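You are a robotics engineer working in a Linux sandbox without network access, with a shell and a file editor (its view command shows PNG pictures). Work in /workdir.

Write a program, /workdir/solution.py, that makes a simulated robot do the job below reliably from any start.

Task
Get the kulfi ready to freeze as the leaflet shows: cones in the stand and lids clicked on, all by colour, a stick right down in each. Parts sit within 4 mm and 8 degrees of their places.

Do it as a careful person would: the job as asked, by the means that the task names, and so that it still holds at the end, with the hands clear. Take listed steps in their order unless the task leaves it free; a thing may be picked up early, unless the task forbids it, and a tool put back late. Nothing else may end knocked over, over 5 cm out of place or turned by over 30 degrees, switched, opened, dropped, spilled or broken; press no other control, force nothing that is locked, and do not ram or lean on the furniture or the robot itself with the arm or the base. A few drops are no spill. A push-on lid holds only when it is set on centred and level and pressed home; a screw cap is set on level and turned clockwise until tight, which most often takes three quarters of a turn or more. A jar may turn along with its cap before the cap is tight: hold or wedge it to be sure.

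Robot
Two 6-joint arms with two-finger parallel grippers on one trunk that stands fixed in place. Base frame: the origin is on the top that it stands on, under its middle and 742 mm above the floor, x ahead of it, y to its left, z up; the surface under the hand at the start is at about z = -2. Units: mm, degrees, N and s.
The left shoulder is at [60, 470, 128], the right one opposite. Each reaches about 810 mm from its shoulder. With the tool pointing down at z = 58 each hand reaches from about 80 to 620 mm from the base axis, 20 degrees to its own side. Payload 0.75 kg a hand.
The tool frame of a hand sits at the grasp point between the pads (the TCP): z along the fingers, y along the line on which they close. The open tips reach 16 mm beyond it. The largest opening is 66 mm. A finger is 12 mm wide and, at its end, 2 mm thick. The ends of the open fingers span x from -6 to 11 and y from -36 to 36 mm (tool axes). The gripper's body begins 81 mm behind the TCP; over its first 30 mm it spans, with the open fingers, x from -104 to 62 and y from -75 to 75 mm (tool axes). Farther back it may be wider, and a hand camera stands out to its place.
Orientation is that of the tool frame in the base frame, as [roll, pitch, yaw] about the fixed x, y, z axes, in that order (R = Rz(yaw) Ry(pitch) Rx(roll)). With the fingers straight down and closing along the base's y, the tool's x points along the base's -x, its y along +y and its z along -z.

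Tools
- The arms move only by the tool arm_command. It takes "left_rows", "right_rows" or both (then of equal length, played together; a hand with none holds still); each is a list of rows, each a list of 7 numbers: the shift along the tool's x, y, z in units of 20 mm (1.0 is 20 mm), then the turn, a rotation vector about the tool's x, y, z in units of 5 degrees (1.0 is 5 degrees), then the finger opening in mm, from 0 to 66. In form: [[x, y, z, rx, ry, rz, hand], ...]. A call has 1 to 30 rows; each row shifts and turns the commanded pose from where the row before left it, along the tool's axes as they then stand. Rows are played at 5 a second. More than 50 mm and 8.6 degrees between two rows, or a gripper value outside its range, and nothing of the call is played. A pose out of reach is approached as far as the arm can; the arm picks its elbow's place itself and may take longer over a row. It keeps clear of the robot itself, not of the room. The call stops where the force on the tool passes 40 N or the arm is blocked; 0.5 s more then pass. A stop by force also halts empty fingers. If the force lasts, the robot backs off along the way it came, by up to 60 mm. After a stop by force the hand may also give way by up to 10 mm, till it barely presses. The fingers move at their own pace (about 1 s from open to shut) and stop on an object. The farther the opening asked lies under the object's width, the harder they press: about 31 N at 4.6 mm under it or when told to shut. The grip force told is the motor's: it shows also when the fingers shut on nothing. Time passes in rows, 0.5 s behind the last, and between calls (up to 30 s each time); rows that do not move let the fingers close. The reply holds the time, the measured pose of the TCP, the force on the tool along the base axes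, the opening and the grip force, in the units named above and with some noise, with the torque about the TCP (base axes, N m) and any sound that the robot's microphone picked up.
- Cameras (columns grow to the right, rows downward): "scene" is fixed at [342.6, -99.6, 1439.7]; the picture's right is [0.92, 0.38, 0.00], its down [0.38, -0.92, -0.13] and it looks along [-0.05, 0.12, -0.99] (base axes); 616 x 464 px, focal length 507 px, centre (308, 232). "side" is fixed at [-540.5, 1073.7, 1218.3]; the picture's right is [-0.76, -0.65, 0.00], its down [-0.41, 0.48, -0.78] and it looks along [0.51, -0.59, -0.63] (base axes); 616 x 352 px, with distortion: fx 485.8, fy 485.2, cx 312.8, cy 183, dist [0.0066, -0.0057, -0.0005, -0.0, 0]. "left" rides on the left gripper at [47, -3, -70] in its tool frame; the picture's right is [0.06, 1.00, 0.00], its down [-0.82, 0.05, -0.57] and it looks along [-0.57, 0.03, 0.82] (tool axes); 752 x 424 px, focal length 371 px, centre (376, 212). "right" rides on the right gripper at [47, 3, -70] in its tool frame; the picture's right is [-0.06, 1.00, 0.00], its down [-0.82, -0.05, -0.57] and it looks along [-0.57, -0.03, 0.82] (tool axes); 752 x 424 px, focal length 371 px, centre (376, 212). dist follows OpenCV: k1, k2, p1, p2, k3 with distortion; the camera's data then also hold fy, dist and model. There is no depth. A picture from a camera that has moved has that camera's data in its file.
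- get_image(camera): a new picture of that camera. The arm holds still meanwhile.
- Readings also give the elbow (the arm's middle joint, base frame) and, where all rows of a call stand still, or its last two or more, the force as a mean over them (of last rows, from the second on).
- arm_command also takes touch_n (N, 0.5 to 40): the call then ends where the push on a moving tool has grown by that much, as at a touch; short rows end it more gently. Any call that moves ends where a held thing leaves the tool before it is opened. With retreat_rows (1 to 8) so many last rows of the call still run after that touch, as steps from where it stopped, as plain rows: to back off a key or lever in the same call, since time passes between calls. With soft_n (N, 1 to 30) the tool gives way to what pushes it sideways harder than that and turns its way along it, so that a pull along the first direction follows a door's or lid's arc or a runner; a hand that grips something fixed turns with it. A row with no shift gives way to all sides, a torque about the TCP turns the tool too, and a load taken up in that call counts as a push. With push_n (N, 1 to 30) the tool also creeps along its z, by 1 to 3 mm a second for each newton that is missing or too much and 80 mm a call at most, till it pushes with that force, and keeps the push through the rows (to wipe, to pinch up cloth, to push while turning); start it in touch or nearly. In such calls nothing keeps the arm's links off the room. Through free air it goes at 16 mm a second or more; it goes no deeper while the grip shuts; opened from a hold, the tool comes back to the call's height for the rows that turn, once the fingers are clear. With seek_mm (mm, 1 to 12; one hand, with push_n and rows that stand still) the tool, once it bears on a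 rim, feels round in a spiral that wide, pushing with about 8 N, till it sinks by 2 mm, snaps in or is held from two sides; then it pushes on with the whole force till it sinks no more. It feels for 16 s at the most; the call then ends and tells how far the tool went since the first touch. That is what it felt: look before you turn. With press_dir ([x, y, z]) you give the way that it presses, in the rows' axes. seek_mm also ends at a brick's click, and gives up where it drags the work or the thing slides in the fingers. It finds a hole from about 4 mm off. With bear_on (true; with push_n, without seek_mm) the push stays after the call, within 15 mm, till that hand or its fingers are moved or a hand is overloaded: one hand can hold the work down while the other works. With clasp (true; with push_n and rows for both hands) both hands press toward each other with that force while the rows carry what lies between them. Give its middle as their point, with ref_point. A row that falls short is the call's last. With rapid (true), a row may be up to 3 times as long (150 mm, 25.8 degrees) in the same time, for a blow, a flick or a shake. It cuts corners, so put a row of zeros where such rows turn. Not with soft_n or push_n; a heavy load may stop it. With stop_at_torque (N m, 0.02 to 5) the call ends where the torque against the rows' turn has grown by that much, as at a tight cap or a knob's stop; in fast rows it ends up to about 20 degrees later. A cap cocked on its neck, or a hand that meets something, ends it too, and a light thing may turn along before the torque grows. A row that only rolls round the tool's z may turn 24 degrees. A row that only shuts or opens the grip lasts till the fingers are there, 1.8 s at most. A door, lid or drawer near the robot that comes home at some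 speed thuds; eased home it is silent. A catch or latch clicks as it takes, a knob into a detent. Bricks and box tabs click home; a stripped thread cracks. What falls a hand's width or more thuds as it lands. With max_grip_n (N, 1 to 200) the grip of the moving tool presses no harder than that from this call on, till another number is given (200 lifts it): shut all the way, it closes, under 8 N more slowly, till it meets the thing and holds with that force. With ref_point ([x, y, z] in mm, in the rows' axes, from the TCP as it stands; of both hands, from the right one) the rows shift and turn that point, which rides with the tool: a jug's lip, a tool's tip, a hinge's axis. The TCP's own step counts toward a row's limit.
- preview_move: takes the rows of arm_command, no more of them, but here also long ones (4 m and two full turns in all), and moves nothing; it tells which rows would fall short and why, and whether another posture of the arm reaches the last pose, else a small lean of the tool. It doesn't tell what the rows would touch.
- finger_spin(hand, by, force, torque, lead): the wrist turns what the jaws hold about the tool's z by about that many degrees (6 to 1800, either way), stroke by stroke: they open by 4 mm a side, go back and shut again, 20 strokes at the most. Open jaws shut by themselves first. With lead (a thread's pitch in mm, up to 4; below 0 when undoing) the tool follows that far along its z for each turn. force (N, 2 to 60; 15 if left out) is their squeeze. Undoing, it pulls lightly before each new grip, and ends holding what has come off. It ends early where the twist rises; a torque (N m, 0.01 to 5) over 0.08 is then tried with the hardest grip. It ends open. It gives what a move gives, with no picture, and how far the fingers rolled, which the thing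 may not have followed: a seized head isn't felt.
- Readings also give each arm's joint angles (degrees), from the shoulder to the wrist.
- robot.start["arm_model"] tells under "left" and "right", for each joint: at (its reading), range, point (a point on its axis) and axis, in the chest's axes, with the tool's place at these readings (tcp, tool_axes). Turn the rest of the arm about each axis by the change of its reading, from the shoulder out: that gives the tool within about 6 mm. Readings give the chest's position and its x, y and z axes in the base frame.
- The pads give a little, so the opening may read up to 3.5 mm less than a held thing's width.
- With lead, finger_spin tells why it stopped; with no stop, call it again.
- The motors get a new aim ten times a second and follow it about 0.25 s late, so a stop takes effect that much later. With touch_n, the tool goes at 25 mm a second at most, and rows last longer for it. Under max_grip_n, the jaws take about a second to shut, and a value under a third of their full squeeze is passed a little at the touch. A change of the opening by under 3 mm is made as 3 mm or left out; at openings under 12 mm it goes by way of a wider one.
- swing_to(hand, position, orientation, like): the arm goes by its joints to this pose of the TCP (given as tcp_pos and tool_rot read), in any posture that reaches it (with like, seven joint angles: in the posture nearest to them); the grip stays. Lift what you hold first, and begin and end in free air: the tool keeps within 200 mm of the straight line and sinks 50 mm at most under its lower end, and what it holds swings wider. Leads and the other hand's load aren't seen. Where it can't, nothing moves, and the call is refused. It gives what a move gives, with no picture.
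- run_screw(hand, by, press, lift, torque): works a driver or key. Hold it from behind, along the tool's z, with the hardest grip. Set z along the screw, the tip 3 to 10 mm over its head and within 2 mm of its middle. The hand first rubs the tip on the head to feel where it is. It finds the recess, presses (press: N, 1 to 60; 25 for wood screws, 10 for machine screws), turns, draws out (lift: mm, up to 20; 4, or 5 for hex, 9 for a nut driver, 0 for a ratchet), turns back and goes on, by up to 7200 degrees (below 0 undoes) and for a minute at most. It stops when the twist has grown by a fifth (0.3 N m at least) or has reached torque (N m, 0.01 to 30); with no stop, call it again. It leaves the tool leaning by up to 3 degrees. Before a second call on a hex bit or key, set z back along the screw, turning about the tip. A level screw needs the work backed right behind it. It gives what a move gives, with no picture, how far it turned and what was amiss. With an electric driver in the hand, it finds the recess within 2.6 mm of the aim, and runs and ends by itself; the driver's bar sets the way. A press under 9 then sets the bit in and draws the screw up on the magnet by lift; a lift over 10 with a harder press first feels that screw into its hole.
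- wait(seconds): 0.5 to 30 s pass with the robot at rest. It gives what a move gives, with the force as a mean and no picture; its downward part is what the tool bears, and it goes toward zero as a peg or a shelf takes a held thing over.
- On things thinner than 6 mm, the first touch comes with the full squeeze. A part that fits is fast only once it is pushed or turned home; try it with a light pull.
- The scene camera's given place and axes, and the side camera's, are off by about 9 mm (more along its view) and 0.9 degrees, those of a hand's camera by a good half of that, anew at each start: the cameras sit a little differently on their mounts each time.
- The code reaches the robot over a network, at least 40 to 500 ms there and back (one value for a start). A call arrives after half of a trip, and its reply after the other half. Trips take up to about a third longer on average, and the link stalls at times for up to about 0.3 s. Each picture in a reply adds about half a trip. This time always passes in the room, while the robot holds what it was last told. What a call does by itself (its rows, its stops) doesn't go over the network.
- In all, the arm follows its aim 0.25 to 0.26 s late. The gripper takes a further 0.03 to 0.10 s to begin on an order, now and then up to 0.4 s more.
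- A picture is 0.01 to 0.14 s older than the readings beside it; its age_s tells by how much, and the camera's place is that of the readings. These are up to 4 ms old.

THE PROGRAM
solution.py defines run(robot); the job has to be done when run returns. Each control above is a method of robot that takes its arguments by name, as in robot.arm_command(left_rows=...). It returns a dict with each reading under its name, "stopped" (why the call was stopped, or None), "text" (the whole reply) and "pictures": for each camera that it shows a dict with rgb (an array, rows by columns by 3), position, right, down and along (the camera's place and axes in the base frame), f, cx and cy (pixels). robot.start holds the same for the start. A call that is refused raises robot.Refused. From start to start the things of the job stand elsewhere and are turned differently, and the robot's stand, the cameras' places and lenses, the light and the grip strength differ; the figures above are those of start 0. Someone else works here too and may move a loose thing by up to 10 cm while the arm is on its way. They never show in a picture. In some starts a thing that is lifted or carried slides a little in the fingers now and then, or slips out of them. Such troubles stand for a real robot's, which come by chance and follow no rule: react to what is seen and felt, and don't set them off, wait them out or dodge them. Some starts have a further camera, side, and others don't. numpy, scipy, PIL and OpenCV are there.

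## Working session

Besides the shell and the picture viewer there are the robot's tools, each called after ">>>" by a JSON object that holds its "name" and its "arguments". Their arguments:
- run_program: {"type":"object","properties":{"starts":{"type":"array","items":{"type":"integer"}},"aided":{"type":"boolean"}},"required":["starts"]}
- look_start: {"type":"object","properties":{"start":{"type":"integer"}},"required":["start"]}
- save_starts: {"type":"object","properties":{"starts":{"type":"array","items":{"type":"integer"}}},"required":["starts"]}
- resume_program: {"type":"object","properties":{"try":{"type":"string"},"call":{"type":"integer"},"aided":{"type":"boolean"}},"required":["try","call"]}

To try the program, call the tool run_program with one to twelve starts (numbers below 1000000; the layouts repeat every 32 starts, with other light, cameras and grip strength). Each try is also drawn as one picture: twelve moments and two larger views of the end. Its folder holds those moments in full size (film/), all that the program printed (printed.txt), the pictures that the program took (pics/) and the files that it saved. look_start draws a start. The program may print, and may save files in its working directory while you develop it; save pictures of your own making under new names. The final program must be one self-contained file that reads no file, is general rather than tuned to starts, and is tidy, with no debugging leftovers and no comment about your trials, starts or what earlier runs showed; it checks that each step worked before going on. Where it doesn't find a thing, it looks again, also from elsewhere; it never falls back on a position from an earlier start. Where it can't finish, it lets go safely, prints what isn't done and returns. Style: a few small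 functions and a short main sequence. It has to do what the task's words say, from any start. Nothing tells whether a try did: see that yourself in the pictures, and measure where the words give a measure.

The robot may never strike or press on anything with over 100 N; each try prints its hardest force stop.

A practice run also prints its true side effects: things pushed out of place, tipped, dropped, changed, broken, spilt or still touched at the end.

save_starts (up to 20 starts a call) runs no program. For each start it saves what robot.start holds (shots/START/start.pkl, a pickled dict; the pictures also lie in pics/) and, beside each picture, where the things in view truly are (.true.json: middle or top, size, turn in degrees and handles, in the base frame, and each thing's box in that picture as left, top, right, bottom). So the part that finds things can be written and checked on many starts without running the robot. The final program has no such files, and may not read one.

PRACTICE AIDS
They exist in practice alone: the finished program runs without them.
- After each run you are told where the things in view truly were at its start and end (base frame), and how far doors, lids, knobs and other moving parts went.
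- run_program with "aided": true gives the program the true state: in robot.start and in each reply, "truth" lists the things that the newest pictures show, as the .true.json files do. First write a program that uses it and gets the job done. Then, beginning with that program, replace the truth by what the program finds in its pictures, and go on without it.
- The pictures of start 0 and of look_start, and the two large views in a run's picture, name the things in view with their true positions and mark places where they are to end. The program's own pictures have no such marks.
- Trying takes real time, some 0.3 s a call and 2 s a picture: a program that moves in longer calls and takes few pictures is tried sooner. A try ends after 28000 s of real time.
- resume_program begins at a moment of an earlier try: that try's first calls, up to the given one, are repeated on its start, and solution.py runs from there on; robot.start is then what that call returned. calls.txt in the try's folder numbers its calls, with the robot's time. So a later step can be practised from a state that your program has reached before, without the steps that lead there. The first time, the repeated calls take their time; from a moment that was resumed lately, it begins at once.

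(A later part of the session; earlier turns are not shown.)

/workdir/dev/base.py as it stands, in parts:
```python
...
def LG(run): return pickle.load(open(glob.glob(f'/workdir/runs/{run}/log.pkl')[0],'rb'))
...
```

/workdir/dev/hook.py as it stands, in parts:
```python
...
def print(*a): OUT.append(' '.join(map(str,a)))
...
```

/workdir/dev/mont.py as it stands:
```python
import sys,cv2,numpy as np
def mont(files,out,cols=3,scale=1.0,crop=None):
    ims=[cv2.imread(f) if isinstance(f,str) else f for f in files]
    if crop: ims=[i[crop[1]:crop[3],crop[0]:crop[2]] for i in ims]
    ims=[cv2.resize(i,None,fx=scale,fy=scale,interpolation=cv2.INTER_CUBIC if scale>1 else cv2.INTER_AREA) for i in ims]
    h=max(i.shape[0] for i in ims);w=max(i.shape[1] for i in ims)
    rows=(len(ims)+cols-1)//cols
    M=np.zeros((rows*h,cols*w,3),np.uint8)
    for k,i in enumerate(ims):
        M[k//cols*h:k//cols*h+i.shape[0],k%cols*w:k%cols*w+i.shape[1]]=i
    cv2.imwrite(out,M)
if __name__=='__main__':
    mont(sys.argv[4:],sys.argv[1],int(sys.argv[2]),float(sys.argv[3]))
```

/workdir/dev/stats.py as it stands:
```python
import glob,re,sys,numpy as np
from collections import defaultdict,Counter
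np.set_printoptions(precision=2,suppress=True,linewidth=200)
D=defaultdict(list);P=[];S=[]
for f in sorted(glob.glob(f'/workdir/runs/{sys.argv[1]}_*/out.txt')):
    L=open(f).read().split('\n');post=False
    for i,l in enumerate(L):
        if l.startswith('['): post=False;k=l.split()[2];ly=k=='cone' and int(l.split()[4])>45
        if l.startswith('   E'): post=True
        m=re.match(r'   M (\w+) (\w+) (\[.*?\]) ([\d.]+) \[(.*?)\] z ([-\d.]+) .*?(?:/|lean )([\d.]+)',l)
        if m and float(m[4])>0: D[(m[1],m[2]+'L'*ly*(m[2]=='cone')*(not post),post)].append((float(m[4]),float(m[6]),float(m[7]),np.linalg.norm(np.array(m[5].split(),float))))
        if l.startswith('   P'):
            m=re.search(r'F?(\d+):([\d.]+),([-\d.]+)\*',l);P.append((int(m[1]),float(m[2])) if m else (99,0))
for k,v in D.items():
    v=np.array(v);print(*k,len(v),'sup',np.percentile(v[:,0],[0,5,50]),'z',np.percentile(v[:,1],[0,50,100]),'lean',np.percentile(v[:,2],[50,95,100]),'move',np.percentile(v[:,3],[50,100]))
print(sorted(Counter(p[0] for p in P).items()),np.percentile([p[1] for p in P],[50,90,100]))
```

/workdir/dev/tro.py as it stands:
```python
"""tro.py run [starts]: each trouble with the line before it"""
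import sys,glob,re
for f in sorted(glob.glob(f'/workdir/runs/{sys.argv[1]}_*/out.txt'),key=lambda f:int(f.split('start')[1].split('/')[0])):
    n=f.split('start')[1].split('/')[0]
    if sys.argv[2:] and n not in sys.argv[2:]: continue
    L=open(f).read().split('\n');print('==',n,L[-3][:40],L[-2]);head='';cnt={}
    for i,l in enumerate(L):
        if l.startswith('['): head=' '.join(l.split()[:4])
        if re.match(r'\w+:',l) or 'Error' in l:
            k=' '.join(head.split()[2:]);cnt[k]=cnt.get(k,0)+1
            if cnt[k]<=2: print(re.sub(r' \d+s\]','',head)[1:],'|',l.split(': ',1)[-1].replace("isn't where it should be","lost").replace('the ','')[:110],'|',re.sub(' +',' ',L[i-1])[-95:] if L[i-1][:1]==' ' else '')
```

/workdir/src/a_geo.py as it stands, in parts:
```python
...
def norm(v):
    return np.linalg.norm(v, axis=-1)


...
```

>>> {"name": "run_program", "arguments": {"starts": [30,31,38,54,39,32,33,34,35,36,37,40]}}

```text
start 30: the program ran to its end; ended at 1671 s after 770 calls; force stops 0; side effects: none; picture: runs/019_start30/film.png
truly, at the start (base frame, mm): kulfi stand middle [319.0, -77.0, 18.0], turned -97.0 degrees; blue kulfi cone middle [464.0, 266.0, 33.0], turned 57.0 degrees; kulfi stick middle [228.0, -432.0, 68.0], turned -86.0 degrees; green kulfi cone middle [220.0, 243.0, 43.0], turned 102.0 degrees; kulfi stick middle [278.0, -427.0, 68.0], turned -86.0 degrees; orange kulfi cone middle [428.0, 53.0, 8.0], turned -157.0 degrees; kulfi stick middle [328.0, -424.0, 68.0], turned -86.0 degrees; pink kulfi cone middle [311.0, 149.0, 43.0], turned -94.0 degrees; kulfi stick middle [378.0, -421.0, 68.0], turned -86.0 degrees; brown kulfi cone middle [238.0, 110.0, 43.0], turned 72.0 degrees; kulfi stick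 middle [427.0, -417.0, 68.0], turned -86.0 degrees; blue kulfi lid middle [197.0, -294.0, 12.0], turned 172.0 degrees; green kulfi lid middle [364.0, -368.0, 12.0], turned 61.0 degrees; orange kulfi lid middle [432.0, -257.0, 12.0], turned 87.0 degrees; pink kulfi lid middle [282.0, -367.0, 12.0], turned 30.0 degrees; brown kulfi lid middle [317.0, -275.0, 12.0], turned -86.0 degrees
truly, at the end (base frame, mm): kulfi stand middle [319.0, -77.0, 18.0], turned -97.0 degrees; blue kulfi cone middle [358.0, -3.0, 40.0], turned 20.0 degrees; kulfi stick middle [279.0, -112.0, 69.0], turned -127.0 degrees; green kulfi cone middle [349.0, -81.0, 40.0], turned -153.0 degrees; kulfi stick middle [348.0, -81.0, 69.0], turned -176.0 degrees; orange kulfi cone middle [341.0, -159.0, 40.0], turned -132.0 degrees; kulfi stick middle [341.0, -160.0, 69.0], turned -163.0 degrees; pink kulfi cone middle [288.0, -34.0, 40.0], turned -112.0 degrees; kulfi stick middle [357.0, -2.0, 69.0], turned -35.0 degrees; brown kulfi cone middle [280.0, -112.0, 40.0], turned -50.0 degrees; kulfi stick middle [288.0, -35.0, 69.0], turned -26.0 degrees; blue kulfi lid middle [358.0, -3.0, 81.0], turned -16.0 degrees; green kulfi lid middle [349.0, -81.0, 81.0], turned -50.0 degrees; orange kulfi lid middle [341.0, -159.0, 81.0], turned 124.0 degrees; pink kulfi lid middle [288.0, -34.0, 81.0], turned -177.0 degrees; brown kulfi lid middle [280.0, -112.0, 81.0], turned -44.0 degrees
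The kulfi is ready to freeze.
[770 1671s] cpu 203 real 2805

start 31: the program ran to its end; ended at 1562 s after 701 calls; force stops 0; side effects: none; picture: runs/019_start31/film.png
truly, at the start (base frame, mm): kulfi stand middle [301.0, -44.0, 18.0], turned -109.0 degrees; blue kulfi cone middle [429.0, 322.0, 34.0], turned -121.0 degrees; kulfi stick middle [246.0, -423.0, 69.0], turned -85.0 degrees; green kulfi cone middle [179.0, 293.0, 44.0], turned -134.0 degrees; kulfi stick middle [296.0, -418.0, 69.0], turned -85.0 degrees; orange kulfi cone middle [398.0, 155.0, 34.0], turned 63.0 degrees; kulfi stick middle [346.0, -414.0, 69.0], turned -85.0 degrees; pink kulfi cone middle [303.0, 252.0, 44.0], turned 108.0 degrees; kulfi stick middle [396.0, -409.0, 69.0], turned -85.0 degrees; brown kulfi cone middle [167.0, 133.0, 44.0], turned -120.0 degrees; kulfi stick middle [445.0, -405.0, 69.0], turned -85.0 degrees; blue kulfi lid middle [212.0, -307.0, 12.0], turned 31.0 degrees; green kulfi lid middle [378.0, -366.0, 12.0], turned -1.0 degrees; orange kulfi lid middle [436.0, -227.0, 12.0], turned 33.0 degrees; pink kulfi lid middle [294.0, -343.0, 12.0], turned -85.0 degrees; brown kulfi lid middle [332.0, -264.0, 12.0], turned -85.0 degrees
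truly, at the end (base frame, mm): kulfi stand middle [301.0, -44.0, 18.0], turned -109.0 degrees; blue kulfi cone middle [355.0, 20.0, 41.0], turned -151.0 degrees; kulfi stick middle [356.0, 20.0, 70.0], turned 178.0 degrees; green kulfi cone middle [329.0, -53.0, 41.0], turned 71.0 degrees; kulfi stick middle [254.0, -67.0, 70.0], turned -172.0 degrees; orange kulfi cone middle [303.0, -128.0, 41.0], turned -59.0 degrees; kulfi stick middle [303.0, -129.0, 70.0], turned -165.0 degrees; pink kulfi cone middle [281.0, 5.0, 41.0], turned 83.0 degrees; kulfi stick middle [281.0, 5.0, 70.0], turned -25.0 degrees; brown kulfi cone middle [254.0, -68.0, 41.0], turned -126.0 degrees; kulfi stick middle [329.0, -52.0, 70.0], turned -38.0 degrees; blue kulfi lid middle [355.0, 20.0, 81.0], turned -141.0 degrees; green kulfi lid middle [329.0, -53.0, 81.0], turned -134.0 degrees; orange kulfi lid middle [303.0, -128.0, 81.0], turned 66.0 degrees; pink kulfi lid middle [281.0, 5.0, 81.0], turned 53.0 degrees; brown kulfi lid middle [254.0, -68.0, 81.0], turned -56.0 degrees
The kulfi is ready to freeze.
[701 1562s] cpu 220 real 2675

start 38: the program ran to its end; ended at 2033 s after 854 calls; force stops 0; side effects: none; picture: runs/019_start38/film.png
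truly, at the start (base frame, mm): kulfi stand middle [359.0, -94.0, 22.0], turned -90.0 degrees; blue kulfi cone middle [503.0, 281.0, 47.0], turned 126.0 degrees; kulfi stick middle [228.0, -431.0, 72.0], turned -160.0 degrees; green kulfi cone middle [289.0, 327.0, 47.0], turned -103.0 degrees; kulfi stick middle [279.0, -433.0, 72.0], turned -102.0 degrees; orange kulfi cone middle [391.0, 79.0, 11.0], turned -93.0 degrees; kulfi stick middle [330.0, -437.0, 72.0], turned -100.0 degrees; pink kulfi cone middle [339.0, 279.0, 47.0], turned 140.0 degrees; kulfi stick middle [378.0, -441.0, 72.0], turned -101.0 degrees; brown kulfi cone middle [217.0, 233.0, 47.0], turned -74.0 degrees; kulfi stick middle [428.0, -445.0, 72.0], turned -93.0 degrees; blue kulfi lid middle [152.0, -318.0, 6.0], turned 170.0 degrees; green kulfi lid middle [378.0, -367.0, 16.0], turned -95.0 degrees; orange kulfi lid middle [446.0, -265.0, 16.0], turned 41.0 degrees; pink kulfi lid middle [288.0, -359.0, 16.0], turned -94.0 degrees; brown kulfi lid middle [338.0, -251.0, 16.0], turned 105.0 degrees
truly, at the end (base frame, mm): kulfi stand middle [359.0, -94.0, 22.0], turned -90.0 degrees; blue kulfi cone middle [388.0, -15.0, 44.0], turned 68.0 degrees; kulfi stick middle [323.0, -132.0, 73.0], turned 99.0 degrees; green kulfi cone middle [390.0, -94.0, 44.0], turned -67.0 degrees; kulfi stick middle [388.0, -14.0, 73.0], turned 47.0 degrees; orange kulfi cone middle [389.0, -171.0, 44.0], turned -13.0 degrees; kulfi stick middle [390.0, -93.0, 73.0], turned 63.0 degrees; pink kulfi cone middle [325.0, -56.0, 44.0], turned 115.0 degrees; kulfi stick middle [324.0, -56.0, 73.0], turned -50.0 degrees; brown kulfi cone middle [323.0, -132.0, 44.0], turned -99.0 degrees; kulfi stick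 middle [389.0, -172.0, 73.0], turned -57.0 degrees; blue kulfi lid middle [388.0, -15.0, 85.0], turned -12.0 degrees; green kulfi lid middle [390.0, -94.0, 85.0], turned -4.0 degrees; orange kulfi lid middle [389.0, -171.0, 85.0], turned 91.0 degrees; pink kulfi lid middle [325.0, -56.0, 85.0], turned 21.0 degrees; brown kulfi lid middle [323.0, -132.0, 85.0], turned 106.0 degrees
The kulfi is ready to freeze.
[854 2033s] cpu 276 real 3268

start 54: the program ran to its end; ended at 1768 s after 770 calls; force stops 0; side effects: none; picture: runs/019_start54/film.png
truly, at the start (base frame, mm): kulfi stand middle [281.0, -91.0, 19.0], turned 15.0 degrees; blue kulfi cone middle [428.0, 333.0, 44.0], turned -133.0 degrees; kulfi stick middle [222.0, -429.0, 69.0], turned -93.0 degrees; green kulfi cone middle [181.0, 270.0, 44.0], turned 141.0 degrees; kulfi stick middle [271.0, -431.0, 69.0], turned -91.0 degrees; orange kulfi cone middle [418.0, 133.0, 44.0], turned -98.0 degrees; kulfi stick middle [321.0, -432.0, 69.0], turned -91.0 degrees; pink kulfi cone middle [308.0, 236.0, 44.0], turned -95.0 degrees; kulfi stick middle [371.0, -432.0, 69.0], turned -91.0 degrees; brown kulfi cone middle [172.0, 170.0, 44.0], turned -75.0 degrees; kulfi stick middle [421.0, -433.0, 69.0], turned -91.0 degrees; blue kulfi lid middle [193.0, -304.0, 13.0], turned 151.0 degrees; green kulfi lid middle [367.0, -357.0, 13.0], turned -91.0 degrees; orange kulfi lid middle [441.0, -287.0, 13.0], turned 25.0 degrees; pink kulfi lid middle [277.0, -356.0, 13.0], turned -91.0 degrees; brown kulfi lid middle [323.0, -282.0, 13.0], turned -91.0 degrees
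truly, at the end (base frame, mm): kulfi stand middle [281.0, -91.0, 19.0], turned 15.0 degrees; blue kulfi cone middle [198.0, -82.0, 41.0], turned 177.0 degrees; kulfi stick middle [199.0, -81.0, 70.0], turned 171.0 degrees; green kulfi cone middle [274.0, -62.0, 41.0], turned 126.0 degrees; kulfi stick middle [329.0, -115.0, 70.0], turned 165.0 degrees; orange kulfi cone middle [350.0, -42.0, 41.0], turned -117.0 degrees; kulfi stick middle [275.0, -62.0, 70.0], turned -178.0 degrees; pink kulfi cone middle [254.0, -135.0, 41.0], turned 3.0 degrees; kulfi stick middle [350.0, -41.0, 70.0], turned -35.0 degrees; brown kulfi cone middle [328.0, -114.0, 41.0], turned 52.0 degrees; kulfi stick middle [254.0, -135.0, 70.0], turned -44.0 degrees; blue kulfi lid middle [198.0, -82.0, 82.0], turned -85.0 degrees; green kulfi lid middle [274.0, -62.0, 82.0], turned -89.0 degrees; orange kulfi lid middle [350.0, -42.0, 82.0], turned 166.0 degrees; pink kulfi lid middle [254.0, -135.0, 82.0], turned -111.0 degrees; brown kulfi lid middle [328.0, -114.0, 82.0], turned -50.0 degrees
The kulfi is ready to freeze.
[770 1768s] cpu 215 real 2884

start 39: the program ran to its end; ended at 2213 s after 865 calls; force stops 0; side effects: none; picture: runs/019_start39/film.png
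truly, at the start (base frame, mm): kulfi stand middle [297.0, -58.0, 20.0], turned -138.0 degrees; blue kulfi cone middle [502.0, 357.0, 10.0], turned -99.0 degrees; kulfi stick middle [260.0, -415.0, 70.0], turned -90.0 degrees; green kulfi cone middle [224.0, 408.0, 9.0], turned 179.0 degrees; kulfi stick middle [310.0, -415.0, 70.0], turned -90.0 degrees; orange kulfi cone middle [465.0, 116.0, 10.0], turned -163.0 degrees; kulfi stick middle [360.0, -415.0, 70.0], turned -90.0 degrees; pink kulfi cone middle [314.0, 320.0, 45.0], turned 94.0 degrees; kulfi stick middle [410.0, -415.0, 70.0], turned -90.0 degrees; brown kulfi cone middle [270.0, 184.0, 45.0], turned -78.0 degrees; kulfi stick middle [460.0, -415.0, 70.0], turned -90.0 degrees; blue kulfi lid middle [184.0, -300.0, 4.0], turned 162.0 degrees; green kulfi lid middle [405.0, -340.0, 14.0], turned -90.0 degrees; orange kulfi lid middle [451.0, -265.0, 14.0], turned -90.0 degrees; pink kulfi lid middle [317.0, -373.0, 14.0], turned -92.0 degrees; brown kulfi lid middle [353.0, -270.0, 14.0], turned 158.0 degrees
truly, at the end (base frame, mm): kulfi stand middle [297.0, -58.0, 20.0], turned -138.0 degrees; blue kulfi cone middle [374.0, -29.0, 42.0], turned 164.0 degrees; kulfi stick middle [244.0, -58.0, 71.0], turned 175.0 degrees; green kulfi cone middle [316.0, -80.0, 42.0], turned -101.0 degrees; kulfi stick middle [260.0, -132.0, 71.0], turned 86.0 degrees; orange kulfi cone middle [259.0, -132.0, 42.0], turned -92.0 degrees; kulfi stick middle [375.0, -28.0, 71.0], turned -52.0 degrees; pink kulfi cone middle [303.0, -6.0, 42.0], turned 67.0 degrees; kulfi stick middle [317.0, -79.0, 71.0], turned -40.0 degrees; brown kulfi cone middle [244.0, -57.0, 42.0], turned -101.0 degrees; kulfi stick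 middle [302.0, -6.0, 71.0], turned -35.0 degrees; blue kulfi lid middle [374.0, -29.0, 83.0], turned -65.0 degrees; green kulfi lid middle [316.0, -80.0, 83.0], turned 143.0 degrees; orange kulfi lid middle [259.0, -132.0, 83.0], turned 175.0 degrees; pink kulfi lid middle [303.0, -6.0, 83.0], turned 4.0 degrees; brown kulfi lid middle [244.0, -57.0, 83.0], turned 129.0 degrees
The kulfi is ready to freeze.
[865 2213s] cpu 227 real 3328

start 32: the program ran to its end; ended at 1980 s after 814 calls; force stops 0; side effects: none; picture: runs/019_start32/film.png
truly, at the start (base frame, mm): kulfi stand middle [319.0, -7.0, 25.0], turned -84.0 degrees; blue kulfi cone middle [463.0, 427.0, 50.0], turned 85.0 degrees; kulfi stick middle [224.0, -359.0, 75.0], turned -98.0 degrees; green kulfi cone middle [269.0, 401.0, 50.0], turned -96.0 degrees; kulfi stick middle [273.0, -366.0, 75.0], turned -98.0 degrees; orange kulfi cone middle [458.0, 214.0, 50.0], turned -154.0 degrees; kulfi stick middle [323.0, -373.0, 75.0], turned -98.0 degrees; pink kulfi cone middle [317.0, 357.0, 50.0], turned -177.0 degrees; kulfi stick middle [372.0, -380.0, 75.0], turned -98.0 degrees; brown kulfi cone middle [213.0, 168.0, 14.0], turned 6.0 degrees; kulfi stick middle [422.0, -387.0, 75.0], turned -98.0 degrees; blue kulfi lid middle [225.0, -242.0, 19.0], turned 168.0 degrees; green kulfi lid middle [378.0, -305.0, 19.0], turned -98.0 degrees; orange kulfi lid middle [491.0, -279.0, 15.0], turned 83.0 degrees; pink kulfi lid middle [289.0, -292.0, 19.0], turned -98.0 degrees; brown kulfi lid middle [344.0, -224.0, 19.0], turned -98.0 degrees
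truly, at the end (base frame, mm): kulfi stand middle [319.0, -7.0, 25.0], turned -84.0 degrees; blue kulfi cone middle [342.0, 74.0, 47.0], turned 37.0 degrees; kulfi stick middle [281.0, 28.0, 76.0], turned 169.0 degrees; green kulfi cone middle [349.0, -3.0, 47.0], turned -135.0 degrees; kulfi stick middle [349.0, -3.0, 76.0], turned 165.0 degrees; orange kulfi cone middle [357.0, -82.0, 47.0], turned -136.0 degrees; kulfi stick middle [357.0, -82.0, 76.0], turned 168.0 degrees; pink kulfi cone middle [281.0, 28.0, 47.0], turned 136.0 degrees; kulfi stick middle [289.0, -50.0, 76.0], turned -175.0 degrees; brown kulfi cone middle [289.0, -50.0, 47.0], turned 142.0 degrees; kulfi stick middle [342.0, 74.0, 76.0], turned -174.0 degrees; blue kulfi lid middle [342.0, 74.0, 88.0], turned -71.0 degrees; green kulfi lid middle [349.0, -3.0, 88.0], turned 105.0 degrees; orange kulfi lid middle [357.0, -82.0, 88.0], turned 39.0 degrees; pink kulfi lid middle [281.0, 28.0, 88.0], turned 75.0 degrees; brown kulfi lid middle [289.0, -50.0, 88.0], turned 147.0 degrees
The kulfi is ready to freeze.
[814 1980s] cpu 257 real 3143

start 33: the program ran to its end; ended at 1844 s after 712 calls; force stops 0; side effects: none; picture: runs/019_start33/film.png
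truly, at the start (base frame, mm): kulfi stand middle [276.0, 23.0, 24.0], turned -94.0 degrees; blue kulfi cone middle [395.0, 386.0, 50.0], turned -86.0 degrees; kulfi stick middle [233.0, -350.0, 75.0], turned -80.0 degrees; green kulfi cone middle [144.0, 338.0, 40.0], turned 0.0 degrees; kulfi stick middle [283.0, -341.0, 75.0], turned -80.0 degrees; orange kulfi cone middle [444.0, 221.0, 50.0], turned 82.0 degrees; kulfi stick middle [332.0, -333.0, 75.0], turned -80.0 degrees; pink kulfi cone middle [320.0, 316.0, 50.0], turned -86.0 degrees; kulfi stick middle [381.0, -325.0, 75.0], turned -80.0 degrees; brown kulfi cone middle [200.0, 206.0, 50.0], turned -7.0 degrees; kulfi stick middle [431.0, -316.0, 75.0], turned -80.0 degrees; blue kulfi lid middle [165.0, -215.0, 17.0], turned 61.0 degrees; green kulfi lid middle [364.0, -252.0, 18.0], turned -80.0 degrees; orange kulfi lid middle [418.0, -146.0, 18.0], turned -169.0 degrees; pink kulfi lid middle [275.0, -266.0, 18.0], turned -80.0 degrees; brown kulfi lid middle [307.0, -185.0, 18.0], turned -80.0 degrees
truly, at the end (base frame, mm): kulfi stand middle [276.0, 23.0, 24.0], turned -94.0 degrees; blue kulfi cone middle [311.0, 98.0, 47.0], turned -109.0 degrees; kulfi stick middle [240.0, -14.0, 76.0], turned 168.0 degrees; green kulfi cone middle [306.0, 21.0, 47.0], turned -155.0 degrees; kulfi stick middle [301.0, -55.0, 76.0], turned 168.0 degrees; orange kulfi cone middle [301.0, -55.0, 47.0], turned 52.0 degrees; kulfi stick middle [311.0, 97.0, 76.0], turned 69.0 degrees; pink kulfi cone middle [243.0, 63.0, 47.0], turned -129.0 degrees; kulfi stick middle [243.0, 64.0, 76.0], turned -59.0 degrees; brown kulfi cone middle [240.0, -14.0, 47.0], turned -22.0 degrees; kulfi stick middle [306.0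, 22.0, 76.0], turned -36.0 degrees; blue kulfi lid middle [311.0, 98.0, 87.0], turned -85.0 degrees; green kulfi lid middle [306.0, 21.0, 87.0], turned 110.0 degrees; orange kulfi lid middle [301.0, -55.0, 87.0], turned -104.0 degrees; pink kulfi lid middle [243.0, 63.0, 87.0], turned 76.0 degrees; brown kulfi lid middle [240.0, -14.0, 87.0], turned 73.0 degrees
The kulfi is ready to freeze.
[712 1844s] cpu 215 real 2989

start 34: the program ran to its end; ended at 1546 s after 713 calls; force stops 0; side effects: none; picture: runs/019_start34/film.png
truly, at the start (base frame, mm): kulfi stand middle [303.0, -16.0, 18.0], turned -110.0 degrees; blue kulfi cone middle [453.0, 279.0, 44.0], turned -79.0 degrees; kulfi stick middle [204.0, -362.0, 69.0], turned -97.0 degrees; green kulfi cone middle [232.0, 422.0, 34.0], turned 78.0 degrees; kulfi stick middle [253.0, -368.0, 69.0], turned -97.0 degrees; orange kulfi cone middle [445.0, 204.0, 44.0], turned -95.0 degrees; kulfi stick middle [303.0, -374.0, 69.0], turned -97.0 degrees; pink kulfi cone middle [345.0, 240.0, 44.0], turned -32.0 degrees; kulfi stick middle [352.0, -380.0, 69.0], turned -97.0 degrees; brown kulfi cone middle [182.0, 203.0, 34.0], turned -170.0 degrees; kulfi stick middle [402.0, -386.0, 69.0], turned -97.0 degrees; blue kulfi lid middle [127.0, -212.0, 2.0], turned 70.0 degrees; green kulfi lid middle [357.0, -305.0, 12.0], turned -97.0 degrees; orange kulfi lid middle [413.0, -207.0, 12.0], turned 98.0 degrees; pink kulfi lid middle [261.0, -324.0, 12.0], turned 84.0 degrees; brown kulfi lid middle [321.0, -225.0, 12.0], turned -97.0 degrees
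truly, at the end (base frame, mm): kulfi stand middle [302.0, -16.0, 18.0], turned -110.0 degrees; blue kulfi cone middle [357.0, 47.0, 41.0], turned -87.0 degrees; kulfi stick middle [257.0, -39.0, 70.0], turned 160.0 degrees; green kulfi cone middle [330.0, -26.0, 41.0], turned 142.0 degrees; kulfi stick middle [330.0, -27.0, 70.0], turned 151.0 degrees; orange kulfi cone middle [305.0, -101.0, 41.0], turned 110.0 degrees; kulfi stick middle [282.0, 32.0, 70.0], turned 180.0 degrees; pink kulfi cone middle [283.0, 32.0, 41.0], turned -52.0 degrees; kulfi stick middle [357.0, 48.0, 70.0], turned 65.0 degrees; brown kulfi cone middle [256.0, -40.0, 41.0], turned -168.0 degrees; kulfi stick middle [305.0, -100.0, 70.0], turned -47.0 degrees; blue kulfi lid middle [357.0, 47.0, 81.0], turned -157.0 degrees; green kulfi lid middle [330.0, -26.0, 81.0], turned 148.0 degrees; orange kulfi lid middle [305.0, -101.0, 81.0], turned 147.0 degrees; pink kulfi lid middle [283.0, 32.0, 81.0], turned -145.0 degrees; brown kulfi lid middle [256.0, -40.0, 81.0], turned -90.0 degrees
The kulfi is ready to freeze.
[713 1546s] cpu 222 real 2774

start 35: the program ran to its end; ended at 1762 s after 737 calls; force stops 0; side effects: none; picture: runs/019_start35/film.png
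truly, at the start (base frame, mm): kulfi stand middle [345.0, -22.0, 24.0], turned -107.0 degrees; blue kulfi cone middle [485.0, 367.0, 14.0], turned -52.0 degrees; kulfi stick middle [270.0, -412.0, 74.0], turned -84.0 degrees; green kulfi cone middle [192.0, 379.0, 49.0], turned -110.0 degrees; kulfi stick middle [319.0, -407.0, 74.0], turned -84.0 degrees; orange kulfi cone middle [398.0, 162.0, 49.0], turned -107.0 degrees; kulfi stick middle [369.0, -402.0, 74.0], turned -84.0 degrees; pink kulfi cone middle [311.0, 275.0, 49.0], turned -84.0 degrees; kulfi stick middle [419.0, -397.0, 74.0], turned -84.0 degrees; brown kulfi cone middle [251.0, 168.0, 49.0], turned -46.0 degrees; kulfi stick middle [469.0, -392.0, 74.0], turned -84.0 degrees; blue kulfi lid middle [244.0, -256.0, 18.0], turned -25.0 degrees; green kulfi lid middle [407.0, -323.0, 18.0], turned -84.0 degrees; orange kulfi lid middle [460.0, -220.0, 18.0], turned -115.0 degrees; pink kulfi lid middle [317.0, -332.0, 18.0], turned -84.0 degrees; brown kulfi lid middle [354.0, -223.0, 18.0], turned 129.0 degrees
truly, at the end (base frame, mm): kulfi stand middle [345.0, -22.0, 24.0], turned -107.0 degrees; blue kulfi cone middle [395.0, 44.0, 46.0], turned 146.0 degrees; kulfi stick middle [322.0, 26.0, 75.0], turned -179.0 degrees; green kulfi cone middle [373.0, -30.0, 46.0], turned 59.0 degrees; kulfi stick middle [352.0, -104.0, 75.0], turned 80.0 degrees; orange kulfi cone middle [352.0, -104.0, 46.0], turned -31.0 degrees; kulfi stick middle [395.0, 44.0, 75.0], turned 58.0 degrees; pink kulfi cone middle [322.0, 26.0, 46.0], turned -106.0 degrees; kulfi stick middle [373.0, -30.0, 75.0], turned -53.0 degrees; brown kulfi cone middle [301.0, -49.0, 46.0], turned -59.0 degrees; kulfi stick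 middle [301.0, -49.0, 75.0], turned -31.0 degrees; blue kulfi lid middle [395.0, 44.0, 87.0], turned 162.0 degrees; green kulfi lid middle [373.0, -30.0, 87.0], turned 108.0 degrees; orange kulfi lid middle [352.0, -104.0, 87.0], turned 169.0 degrees; pink kulfi lid middle [322.0, 26.0, 87.0], turned 72.0 degrees; brown kulfi lid middle [301.0, -49.0, 87.0], turned -73.0 degrees
The kulfi is ready to freeze.
[737 1762s] cpu 223 real 2943

start 36: the program ran to its end; ended at 1754 s after 736 calls; force stops 0; side effects: none; picture: runs/019_start36/film.png
truly, at the start (base frame, mm): kulfi stand middle [271.0, 28.0, 18.0], turned -107.0 degrees; blue kulfi cone middle [472.0, 372.0, 44.0], turned 54.0 degrees; kulfi stick middle [219.0, -354.0, 69.0], turned -92.0 degrees; green kulfi cone middle [192.0, 395.0, 34.0], turned 168.0 degrees; kulfi stick middle [268.0, -356.0, 69.0], turned -92.0 degrees; orange kulfi cone middle [424.0, 239.0, 44.0], turned -91.0 degrees; kulfi stick middle [318.0, -358.0, 69.0], turned -92.0 degrees; pink kulfi cone middle [347.0, 354.0, 44.0], turned -95.0 degrees; kulfi stick middle [368.0, -360.0, 69.0], turned -92.0 degrees; brown kulfi cone middle [152.0, 280.0, 34.0], turned -38.0 degrees; kulfi stick middle [418.0, -362.0, 69.0], turned -92.0 degrees; blue kulfi lid middle [134.0, -238.0, 2.0], turned 132.0 degrees; green kulfi lid middle [366.0, -285.0, 12.0], turned -92.0 degrees; orange kulfi lid middle [426.0, -144.0, 8.0], turned -75.0 degrees; pink kulfi lid middle [276.0, -282.0, 12.0], turned -92.0 degrees; brown kulfi lid middle [324.0, -208.0, 12.0], turned -92.0 degrees
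truly, at the end (base frame, mm): kulfi stand middle [271.0, 28.0, 18.0], turned -107.0 degrees; blue kulfi cone middle [322.0, 93.0, 41.0], turned 21.0 degrees; kulfi stick middle [224.0, 2.0, 70.0], turned 174.0 degrees; green kulfi cone middle [299.0, 19.0, 41.0], turned -77.0 degrees; kulfi stick middle [276.0, -55.0, 70.0], turned -179.0 degrees; orange kulfi cone middle [276.0, -55.0, 41.0], turned -122.0 degrees; kulfi stick middle [299.0, 19.0, 70.0], turned 178.0 degrees; pink kulfi cone middle [249.0, 76.0, 41.0], turned -139.0 degrees; kulfi stick middle [250.0, 75.0, 70.0], turned -173.0 degrees; brown kulfi cone middle [224.0, 2.0, 41.0], turned -179.0 degrees; kulfi stick middle [321.0, 94.0, 70.0], turned -157.0 degrees; blue kulfi lid middle [322.0, 93.0, 81.0], turned -61.0 degrees; green kulfi lid middle [299.0, 19.0, 81.0], turned 117.0 degrees; orange kulfi lid middle [276.0, -55.0, 81.0], turned -59.0 degrees; pink kulfi lid middle [249.0, 76.0, 81.0], turned 81.0 degrees; brown kulfi lid middle [224.0, 2.0, 81.0], turned 88.0 degrees
The kulfi is ready to freeze.
[736 1754s] cpu 204 real 2826

start 37: the program ran to its end; ended at 1853 s after 749 calls; force stops 0; side effects: none; picture: runs/019_start37/film.png
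truly, at the start (base frame, mm): kulfi stand middle [307.0, -92.0, 18.0], turned 169.0 degrees; blue kulfi cone middle [447.0, 310.0, 43.0], turned -91.0 degrees; kulfi stick middle [249.0, -425.0, 68.0], turned -85.0 degrees; green kulfi cone middle [188.0, 299.0, 33.0], turned -46.0 degrees; kulfi stick middle [299.0, -421.0, 68.0], turned -85.0 degrees; orange kulfi cone middle [424.0, 72.0, 7.0], turned 177.0 degrees; kulfi stick middle [349.0, -416.0, 68.0], turned -85.0 degrees; pink kulfi cone middle [366.0, 247.0, 43.0], turned -91.0 degrees; kulfi stick middle [398.0, -411.0, 68.0], turned -85.0 degrees; brown kulfi cone middle [244.0, 207.0, 43.0], turned 35.0 degrees; kulfi stick middle [448.0, -407.0, 68.0], turned -85.0 degrees; blue kulfi lid middle [169.0, -320.0, 2.0], turned 34.0 degrees; green kulfi lid middle [392.0, -363.0, 12.0], turned 72.0 degrees; orange kulfi lid middle [421.0, -232.0, 12.0], turned 84.0 degrees; pink kulfi lid middle [297.0, -345.0, 12.0], turned -85.0 degrees; brown kulfi lid middle [335.0, -267.0, 12.0], turned -85.0 degrees
truly, at the end (base frame, mm): kulfi stand middle [307.0, -92.0, 18.0], turned 169.0 degrees; blue kulfi cone middle [379.0, -137.0, 40.0], turned -36.0 degrees; kulfi stick middle [379.0, -137.0, 69.0], turned -160.0 degrees; green kulfi cone middle [301.0, -122.0, 40.0], turned 46.0 degrees; kulfi stick middle [225.0, -108.0, 69.0], turned -165.0 degrees; orange kulfi cone middle [225.0, -107.0, 40.0], turned -74.0 degrees; kulfi stick middle [276.0, -48.0, 69.0], turned -44.0 degrees; pink kulfi cone middle [352.0, -65.0, 40.0], turned -123.0 degrees; kulfi stick middle [353.0, -66.0, 69.0], turned -39.0 degrees; brown kulfi cone middle [276.0, -49.0, 40.0], turned 27.0 degrees; kulfi stick middle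 [300.0, -122.0, 69.0], turned -27.0 degrees; blue kulfi lid middle [379.0, -137.0, 81.0], turned -62.0 degrees; green kulfi lid middle [301.0, -122.0, 81.0], turned 69.0 degrees; orange kulfi lid middle [225.0, -107.0, 81.0], turned 166.0 degrees; pink kulfi lid middle [352.0, -65.0, 81.0], turned 27.0 degrees; brown kulfi lid middle [276.0, -49.0, 81.0], turned -71.0 degrees
The kulfi is ready to freeze.
[749 1852s] cpu 215 real 2922

start 40: the program ran to its end; ended at 1781 s after 798 calls; force stops 0; side effects: none; picture: runs/019_start40/film.png
truly, at the start (base frame, mm): kulfi stand middle [300.0, -15.0, 27.0], turned -91.0 degrees; blue kulfi cone middle [418.0, 381.0, 52.0], turned 120.0 degrees; kulfi stick middle [285.0, -403.0, 77.0], turned -87.0 degrees; green kulfi cone middle [191.0, 414.0, 16.0], turned -158.0 degrees; kulfi stick middle [335.0, -400.0, 77.0], turned -87.0 degrees; orange kulfi cone middle [442.0, 188.0, 52.0], turned -104.0 degrees; kulfi stick middle [385.0, -397.0, 77.0], turned -87.0 degrees; pink kulfi cone middle [326.0, 266.0, 52.0], turned -84.0 degrees; kulfi stick middle [435.0, -394.0, 77.0], turned -87.0 degrees; brown kulfi cone middle [192.0, 69.0, 16.0], turned -17.0 degrees; kulfi stick middle [485.0, -392.0, 77.0], turned -87.0 degrees; blue kulfi lid middle [176.0, -246.0, 11.0], turned 80.0 degrees; green kulfi lid middle [425.0, -320.0, 21.0], turned -87.0 degrees; orange kulfi lid middle [453.0, -233.0, 21.0], turned 103.0 degrees; pink kulfi lid middle [336.0, -325.0, 21.0], turned -87.0 degrees; brown kulfi lid middle [376.0, -248.0, 21.0], turned -87.0 degrees
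truly, at the end (base frame, mm): kulfi stand middle [300.0, -15.0, 27.0], turned -91.0 degrees; blue kulfi cone middle [330.0, 64.0, 49.0], turned 91.0 degrees; kulfi stick middle [328.0, -93.0, 78.0], turned -174.0 degrees; green kulfi cone middle [329.0, -15.0, 49.0], turned -33.0 degrees; kulfi stick middle [330.0, -14.0, 78.0], turned -177.0 degrees; orange kulfi cone middle [328.0, -93.0, 49.0], turned -129.0 degrees; kulfi stick middle [265.0, 26.0, 78.0], turned -34.0 degrees; pink kulfi cone middle [265.0, 25.0, 49.0], turned -102.0 degrees; kulfi stick middle [331.0, 64.0, 78.0], turned -41.0 degrees; brown kulfi cone middle [264.0, -53.0, 49.0], turned -151.0 degrees; kulfi stick middle [265.0, -52.0, 78.0], turned -31.0 degrees; blue kulfi lid middle [330.0, 64.0, 90.0], turned -87.0 degrees; green kulfi lid middle [329.0, -15.0, 90.0], turned 112.0 degrees; orange kulfi lid middle [328.0, -93.0, 90.0], turned 48.0 degrees; pink kulfi lid middle [265.0, 25.0, 90.0], turned 54.0 degrees; brown kulfi lid middle [264.0, -53.0, 90.0], turned -49.0 degrees
The kulfi is ready to freeze.
[798 1781s] cpu 229 real 2939
```

```bash
cd /workdir && python dev/tro.py 019 && python dev/stats.py 019; ls runs/019_start54 runs/019_start54/film; grep -c snap runs/019_start*/calls.txt
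```

```text
== 30 The kulfi is ready to freeze. [770 1671s] cpu 203 real 2805
156 cone orange | it isn't in its place yet |  M locate cone [176, 178] 0.75 [-0.9 0.9 -1.8] z -43.2 lean 83.9
184 cone orange | it isn't in its place yet |  M locate cone [203, 205] 0.84 [-0.1 4.5 -0.1] z -55.7 lean 0.2
== 31 The kulfi is ready to freeze. [701 1562s] cpu 220 real 2675
== 32 The kulfi is ready to freeze. [814 1980s] cpu 257 real 3143
154 cone orange | left arm fell short: stopped in row 8 (left hand): held thing left tool; commanded pose is now measured one |  M pick cone [161] 0.77 [-0.9 -0.9 0.1] z -45.2 lean 0.6 miss[0.2 0.7 0.1]
189 found cone | orange cone lost | 
233 cone brown | it isn't in its place yet |  M locate cone [252, 254] 0.77 [ 0.8 -1.1 -0.7] z -43.2 lean 83.9
260 cone brown | it isn't in its place yet |  M locate cone [280, 282] 0.85 [-1.4 0.3 -1.3] z -56.4 lean 0.1
== 33 The kulfi is ready to freeze. [712 1844s] cpu 215 real 2989
== 34 The kulfi is ready to freeze. [713 1546s] cpu 222 real 2774
== 35 The kulfi is ready to freeze. [737 1762s] cpu 223 real 2943
301 cone blue | it isn't in its place yet |  M locate cone [319, 321] 0.78 [-0.8 -0. 0.7] z -54.7 lean 0.3
== 36 The kulfi is ready to freeze. [736 1754s] cpu 204 real 2826
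== 37 The kulfi is ready to freeze. [749 1852s] cpu 215 real 2922
221 cone orange | it isn't in its place yet |  M locate cone [240, 242] 0.73 [ 1.5 -1.9 -3. ] z -44.1 lean 84.3
248 cone orange | it isn't in its place yet |  M locate cone [268, 270] 0.82 [ 1. -0.7 -0.2] z -55.4 lean 0.8
== 38 The kulfi is ready to freeze. [854 2033s] cpu 276 real 3268
152 cone orange | left arm fell short: stopped in row 8 (left hand): held thing left tool; commanded pose is now measured one |  M pick cone [160] 0.8 [2.2 0.9 1.1] z -42.1 lean 84.6 miss[-1.8 -3. 1.7]
188 found cone | orange cone lost | 
194 cone orange | it isn't in its place yet |  M locate cone [213, 215] 0.85 [ 1. -0.7 0.3] z -55.8 lean 0.3
259 cone brown | left arm fell short: stopped in row 8 (left hand): held thing left tool; commanded pose is now measured one |  M pick cone [267] 0.8 [0.1 0.1 0.2] z -44.9 lean 0.5 miss[ 0.1 -1. -0.9]
295 found cone | brown cone lost | 
301 cone brown | it is caught on its way in |  20:1.0,23.3 12:2.3,13.4 6:1.1,7.2 3:0.2,3.4 -10:2.7,-2.2
== 39 The kulfi is ready to freeze. [865 2213s] cpu 227 real 3328
154 cone orange | it isn't in its place yet |  M locate cone [173, 175] 0.73 [ 0.9 -0.4 -0.7] z -43.9 lean 84.6
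181 cone orange | it isn't in its place yet |  M locate cone [201, 203] 0.77 [-0.9 -0.3 0.3] z -55.4 lean 0.3
248 cone green | it isn't in its place yet |  M locate cone [269, 271] 0.74 [ 0.9 -6.9 -3.6] z -45.0 lean 84.3
277 cone green | it isn't in its place yet |  M locate cone [297, 299] 0.81 [-2.2 -0.2 -0.3] z -56.4 lean 0.3
372 cone blue | it isn't in its place yet |  M locate cone [392, 394] 0.66 [ 1.8 1.1 -2.2] z -43.9 lean 84.3
400 cone blue | it isn't in its place yet |  M locate cone [419, 421] 0.79 [-0. -1.6 -0.1] z -54.9 lean 0.6
== 40 The kulfi is ready to freeze. [798 1781s] cpu 229 real 2939
192 cone brown | it isn't in its place yet |  M locate cone [211, 213] 0.84 [-1.5 -0.4 -0.1] z -56.2 lean 0.3
259 cone green | it isn't in its place yet |  M locate cone [278, 280] 0.8 [-0.6 0.8 -1.1] z -43.3 lean 84.2
286 cone green | it isn't in its place yet |  M locate cone [306, 308] 0.84 [ 0.7 -2.1 -0.6] z -55.5 lean 0.4
== 54 The kulfi is ready to freeze. [770 1768s] cpu 215 real 2884
262 cone green | left arm fell short: stopped in row 7 (left hand): held thing left tool; commanded pose is now measured one |  M pick cone [270] 0.82 [-0.2 0. 0.2] z -45.2 lean 0.4 miss[ 0.2 0.2 -0.3]
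299 found cone | green cone lost | 
656 stick blue | right arm fell short: out of reach |  M locate stick [658, 660] 0.89 [-1. -0.6 -1.2] z -44.0 lean 2.3
locate coneL False 36 sup [0.18 0.59 0.74] z [-56.4  -44.15  10.6 ] lean [83.9  84.33 84.6 ] move [1.83 7.83]
pick coneL False 18 sup [0.5  0.54 0.66] z [-44.8 -42.3 -39.2] lean [84.25 84.92 85.  ] move [2.3  4.81]
locate cone False 65 sup [0.2  0.77 0.82] z [-57.1 -45.    3.3] lean [0.2 0.6 0.7] move [1.35 3.88]
pick cone False 63 sup [0.69 0.71 0.77] z [-56.3 -44.9 -42.5] lean [0.4 0.7 0.8] move [0.73 2.1 ]
line_up ring False 62 sup [0.79 0.83 0.89] z [-0.5 -0.2  0.3] lean [0.1 0.2 0.2] move [0.54 1.39]
measure_hold cone False 62 sup [0.76 0.79 0.87] z [20.6 24.8 30.3] lean [0.75 1.99 2.9 ] move [1.16 4.61]
locate cone True 60 sup [0.82 0.84 0.88] z [-48.6 -47.1 -45.6] lean [0.5 1.2 2.5] move [1.5  4.17]
locate lid False 60 sup [0.78 0.82 0.86] z [-54.3  -43.15 -42.1 ] lean [ 0.6   1.95 23.5 ] move [0.91 2.82]
pick lid False 60 sup [0.65 0.73 0.8 ] z [-54.1 -43.  -41.8] lean [ 0.4   1.86 23.6 ] move [0.53 1.44]
line_up cone False 60 sup [0.65 0.71 0.77] z [-48.8 -47.3 -46.2] lean [0.5 1.1 2.5] move [0.74 1.8 ]
measure_hold lid False 60 sup [0.68 0.74 0.82] z [55.1 62.3 65.3] lean [0.85 1.91 4.8 ] move [1.56 8.17]
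locate lid True 60 sup [0.74 0.77 0.84] z [26.2 27.  27.7] lean [0.8 1.2 1.4] move [2.06 6.39]
locate stick False 61 sup [0.76 0.78 0.85] z [-45.4 -43.8 -42.5] lean [0.2 0.7 2.7] move [1.2  4.88]
pick stick False 60 sup [0.68 0.72 0.81] z [-45.6 -43.9 -42.5] lean [0.2  0.51 2.4 ] move [0.51 3.46]
line_up lid False 60 sup [0.79 0.81 0.84] z [25.   26.05 27.1 ] lean [0.4 0.8 0.9] move [1.26 2.16]
measure_hold stick False 60 sup [0.86 0.88 0.91] z [70.  74.9 77.5] lean [0.5 0.9 1.2] move [1.77 5.3 ]
locate stick True 60 sup [0.77 0.81 0.85] z [-44.2 -42.9 -42.1] lean [0.2 0.5 0.7] move [1.55 3.71]
[(2, 1), (12, 21), (20, 33), (28, 5)] [0.8  1.61 2.9 ]
runs/019_start54:
calls.txt
film
film.png
log.pkl
out.txt
pics
printed.txt
solution.py

runs/019_start54/film:
00_0s.png
01_49s.png
02_117s.png
03_174s.png
04_274s.png
05_406s.png
06_632s.png
07_877s.png
08_1086s.png
09_1273s.png
10_1574s.png
11_1768s.png
runs/019_start30/calls.txt:0
runs/019_start31/calls.txt:0
runs/019_start32/calls.txt:0
runs/019_start33/calls.txt:0
runs/019_start34/calls.txt:0
runs/019_start35/calls.txt:0
runs/019_start36/calls.txt:0
runs/019_start37/calls.txt:0
runs/019_start38/calls.txt:0
runs/019_start39/calls.txt:0
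runs/019_start40/calls.txt:0
runs/019_start54/calls.txt:0
```

View /workdir/runs/019_start54/film.png

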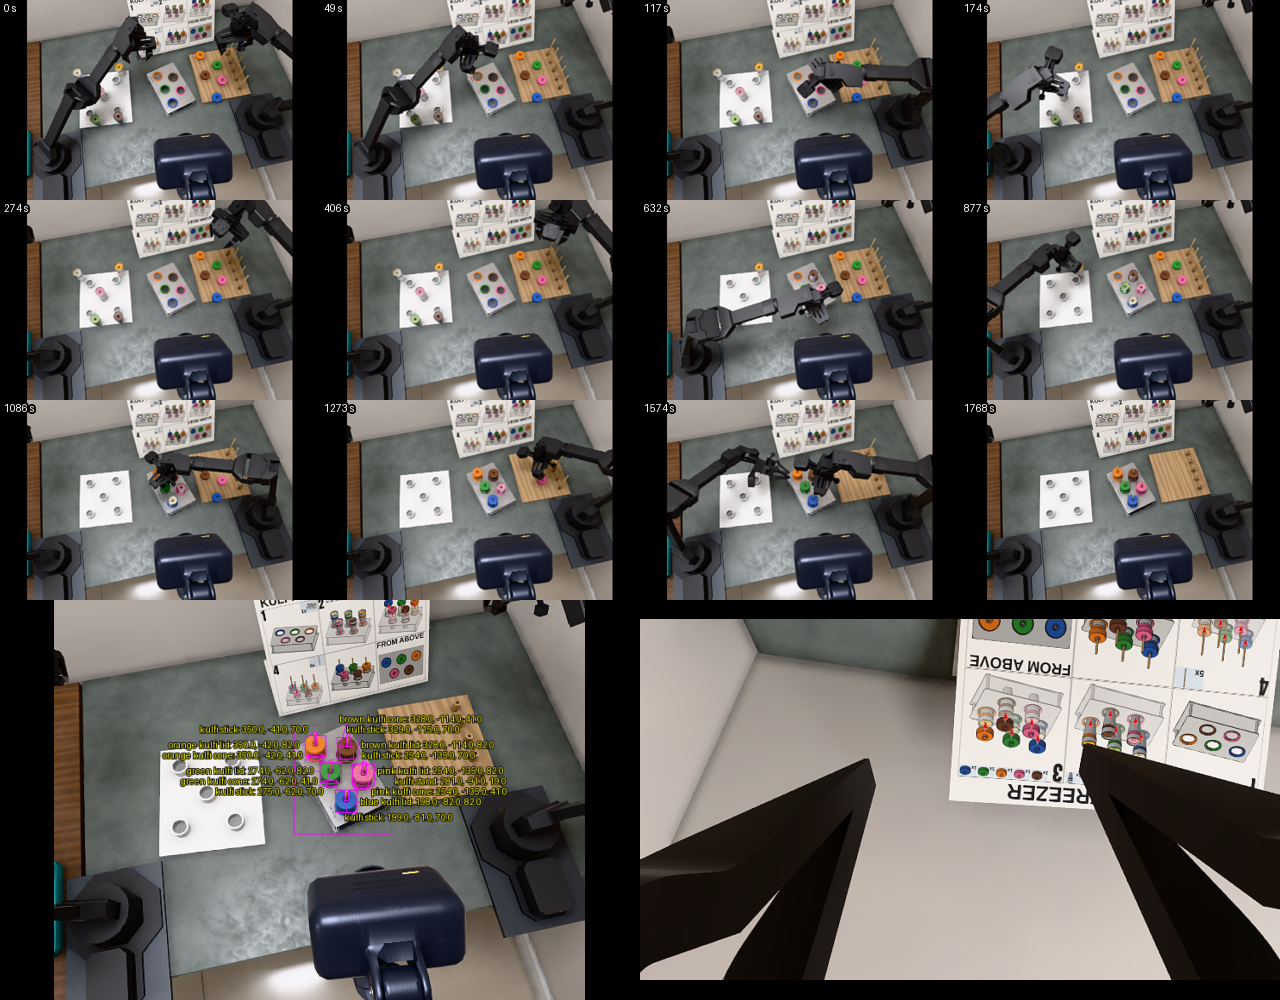

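```bash
cd /workdir/dev && cat > /tmp/a.py <<'E'
import sys;sys.path.insert(0,'/workdir/dev')
from base import *
for f in sorted(glob.glob('/workdir/runs/01[3-9]_*/out.txt')):
    if 'left the tool' not in open(f).read(): continue
    run=f.split('/')[-2];L,F=LG(run);picks=0
    for i,e in enumerate(L):
        w=e.get('where',[])
        if w[-2:]==['pick','grip']: picks+=1;p=e
        s=e['r'].get('stopped')
        if s and 'left the tool' in s:
            h=e['h'];rows=np.array(e['kw'][h+'_rows']);k=int(s.split('row ')[1].split()[0])
            print(run,e['n'],'pick#',picks,w[-4:-1],'row',k,'/',len(rows),'dt',round(e['r']['clock']-p['r']['clock'],1),'calls',e['n']-p['n'],'moved',(e['tool']-p['tool'])[:3,3].round(),'w',p['r'][h+'_grip_width'],e['r'][h+'_grip_width'],p['r'][h+'_grasp_force'],'step',(norm(rows[k-2:k,:3])*20).round())
E
OMP_NUM_THREADS=1 timeout 550 python /tmp/a.py
```

```text
015_start11 240 pick# 4 ['fit_part', 'pick', 'swing_upright'] row 2 / 2 dt 9.0 calls 4 moved [167.  37. 183.] w 40.5 26.8 33.0 step [0. 0.]
015_start2 206 pick# 3 ['pick', 'slide', 'slide'] row 8 / 8 dt 2.5 calls 1 moved [-1.  0. 48.] w 40.1 0.0 24.2 step [8. 0.]
017_start16 204 pick# 2 ['peek', 'go_best', 'travel'] row 10 / 11 dt 8.6 calls 4 moved [ -54. -215.  102.] w 38.8 0.0 33.2 step [17.  8.]
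017_start17 240 pick# 3 ['fit_part', 'pick', 'swing_upright'] row 2 / 2 dt 10.6 calls 4 moved [-379.   61.   66.] w 39.2 19.2 29.8 step [0. 0.]
017_start20 329 pick# 5 ['fit_part', 'pick', 'swing_upright'] row 2 / 2 dt 29.3 calls 19 moved [-300. -242.   70.] w 38.2 25.1 22.4 step [0. 0.]
018_start10 196 pick# 2 ['pick', 'slide', 'slide'] row 8 / 8 dt 3.1 calls 1 moved [ 0. -0. 51.] w 38.5 0.0 19.6 step [8. 0.]
018_start18 166 pick# 1 ['set_aside', 'travel', 'travel'] row 12 / 12 dt 7.8 calls 2 moved [-143. -109.   42.] w 39.7 0.0 32.8 step [9. 0.]
018_start7 507 pick# 11 ['pick', 'slide', 'slide'] row 8 / 8 dt 2.6 calls 1 moved [ 1. -1. 51.] w 39.4 0.0 28.1 step [8. 0.]
018_start9 331 pick# 6 ['pick', 'slide', 'slide'] row 9 / 10 dt 2.8 calls 1 moved [-0.  1. 63.] w 40.3 0.0 26.6 step [9. 9.]
019_start32 166 pick# 1 ['pick', 'slide', 'slide'] row 8 / 8 dt 2.7 calls 1 moved [ 0.  0. 51.] w 38.3 0.0 33.0 step [8. 0.]
019_start38 165 pick# 1 ['pick', 'slide', 'slide'] row 8 / 10 dt 2.7 calls 1 moved [-1. -1. 54.] w 38.6 0.0 32.9 step [9. 9.]
019_start38 272 pick# 4 ['pick', 'slide', 'slide'] row 8 / 8 dt 2.7 calls 1 moved [-1. -1. 48.] w 38.1 0.0 33.1 step [8. 0.]
019_start54 275 pick# 4 ['pick', 'slide', 'slide'] row 7 / 7 dt 2.6 calls 1 moved [ 0.  1. 50.] w 38.9 0.0 26.1 step [10.  0.]
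```

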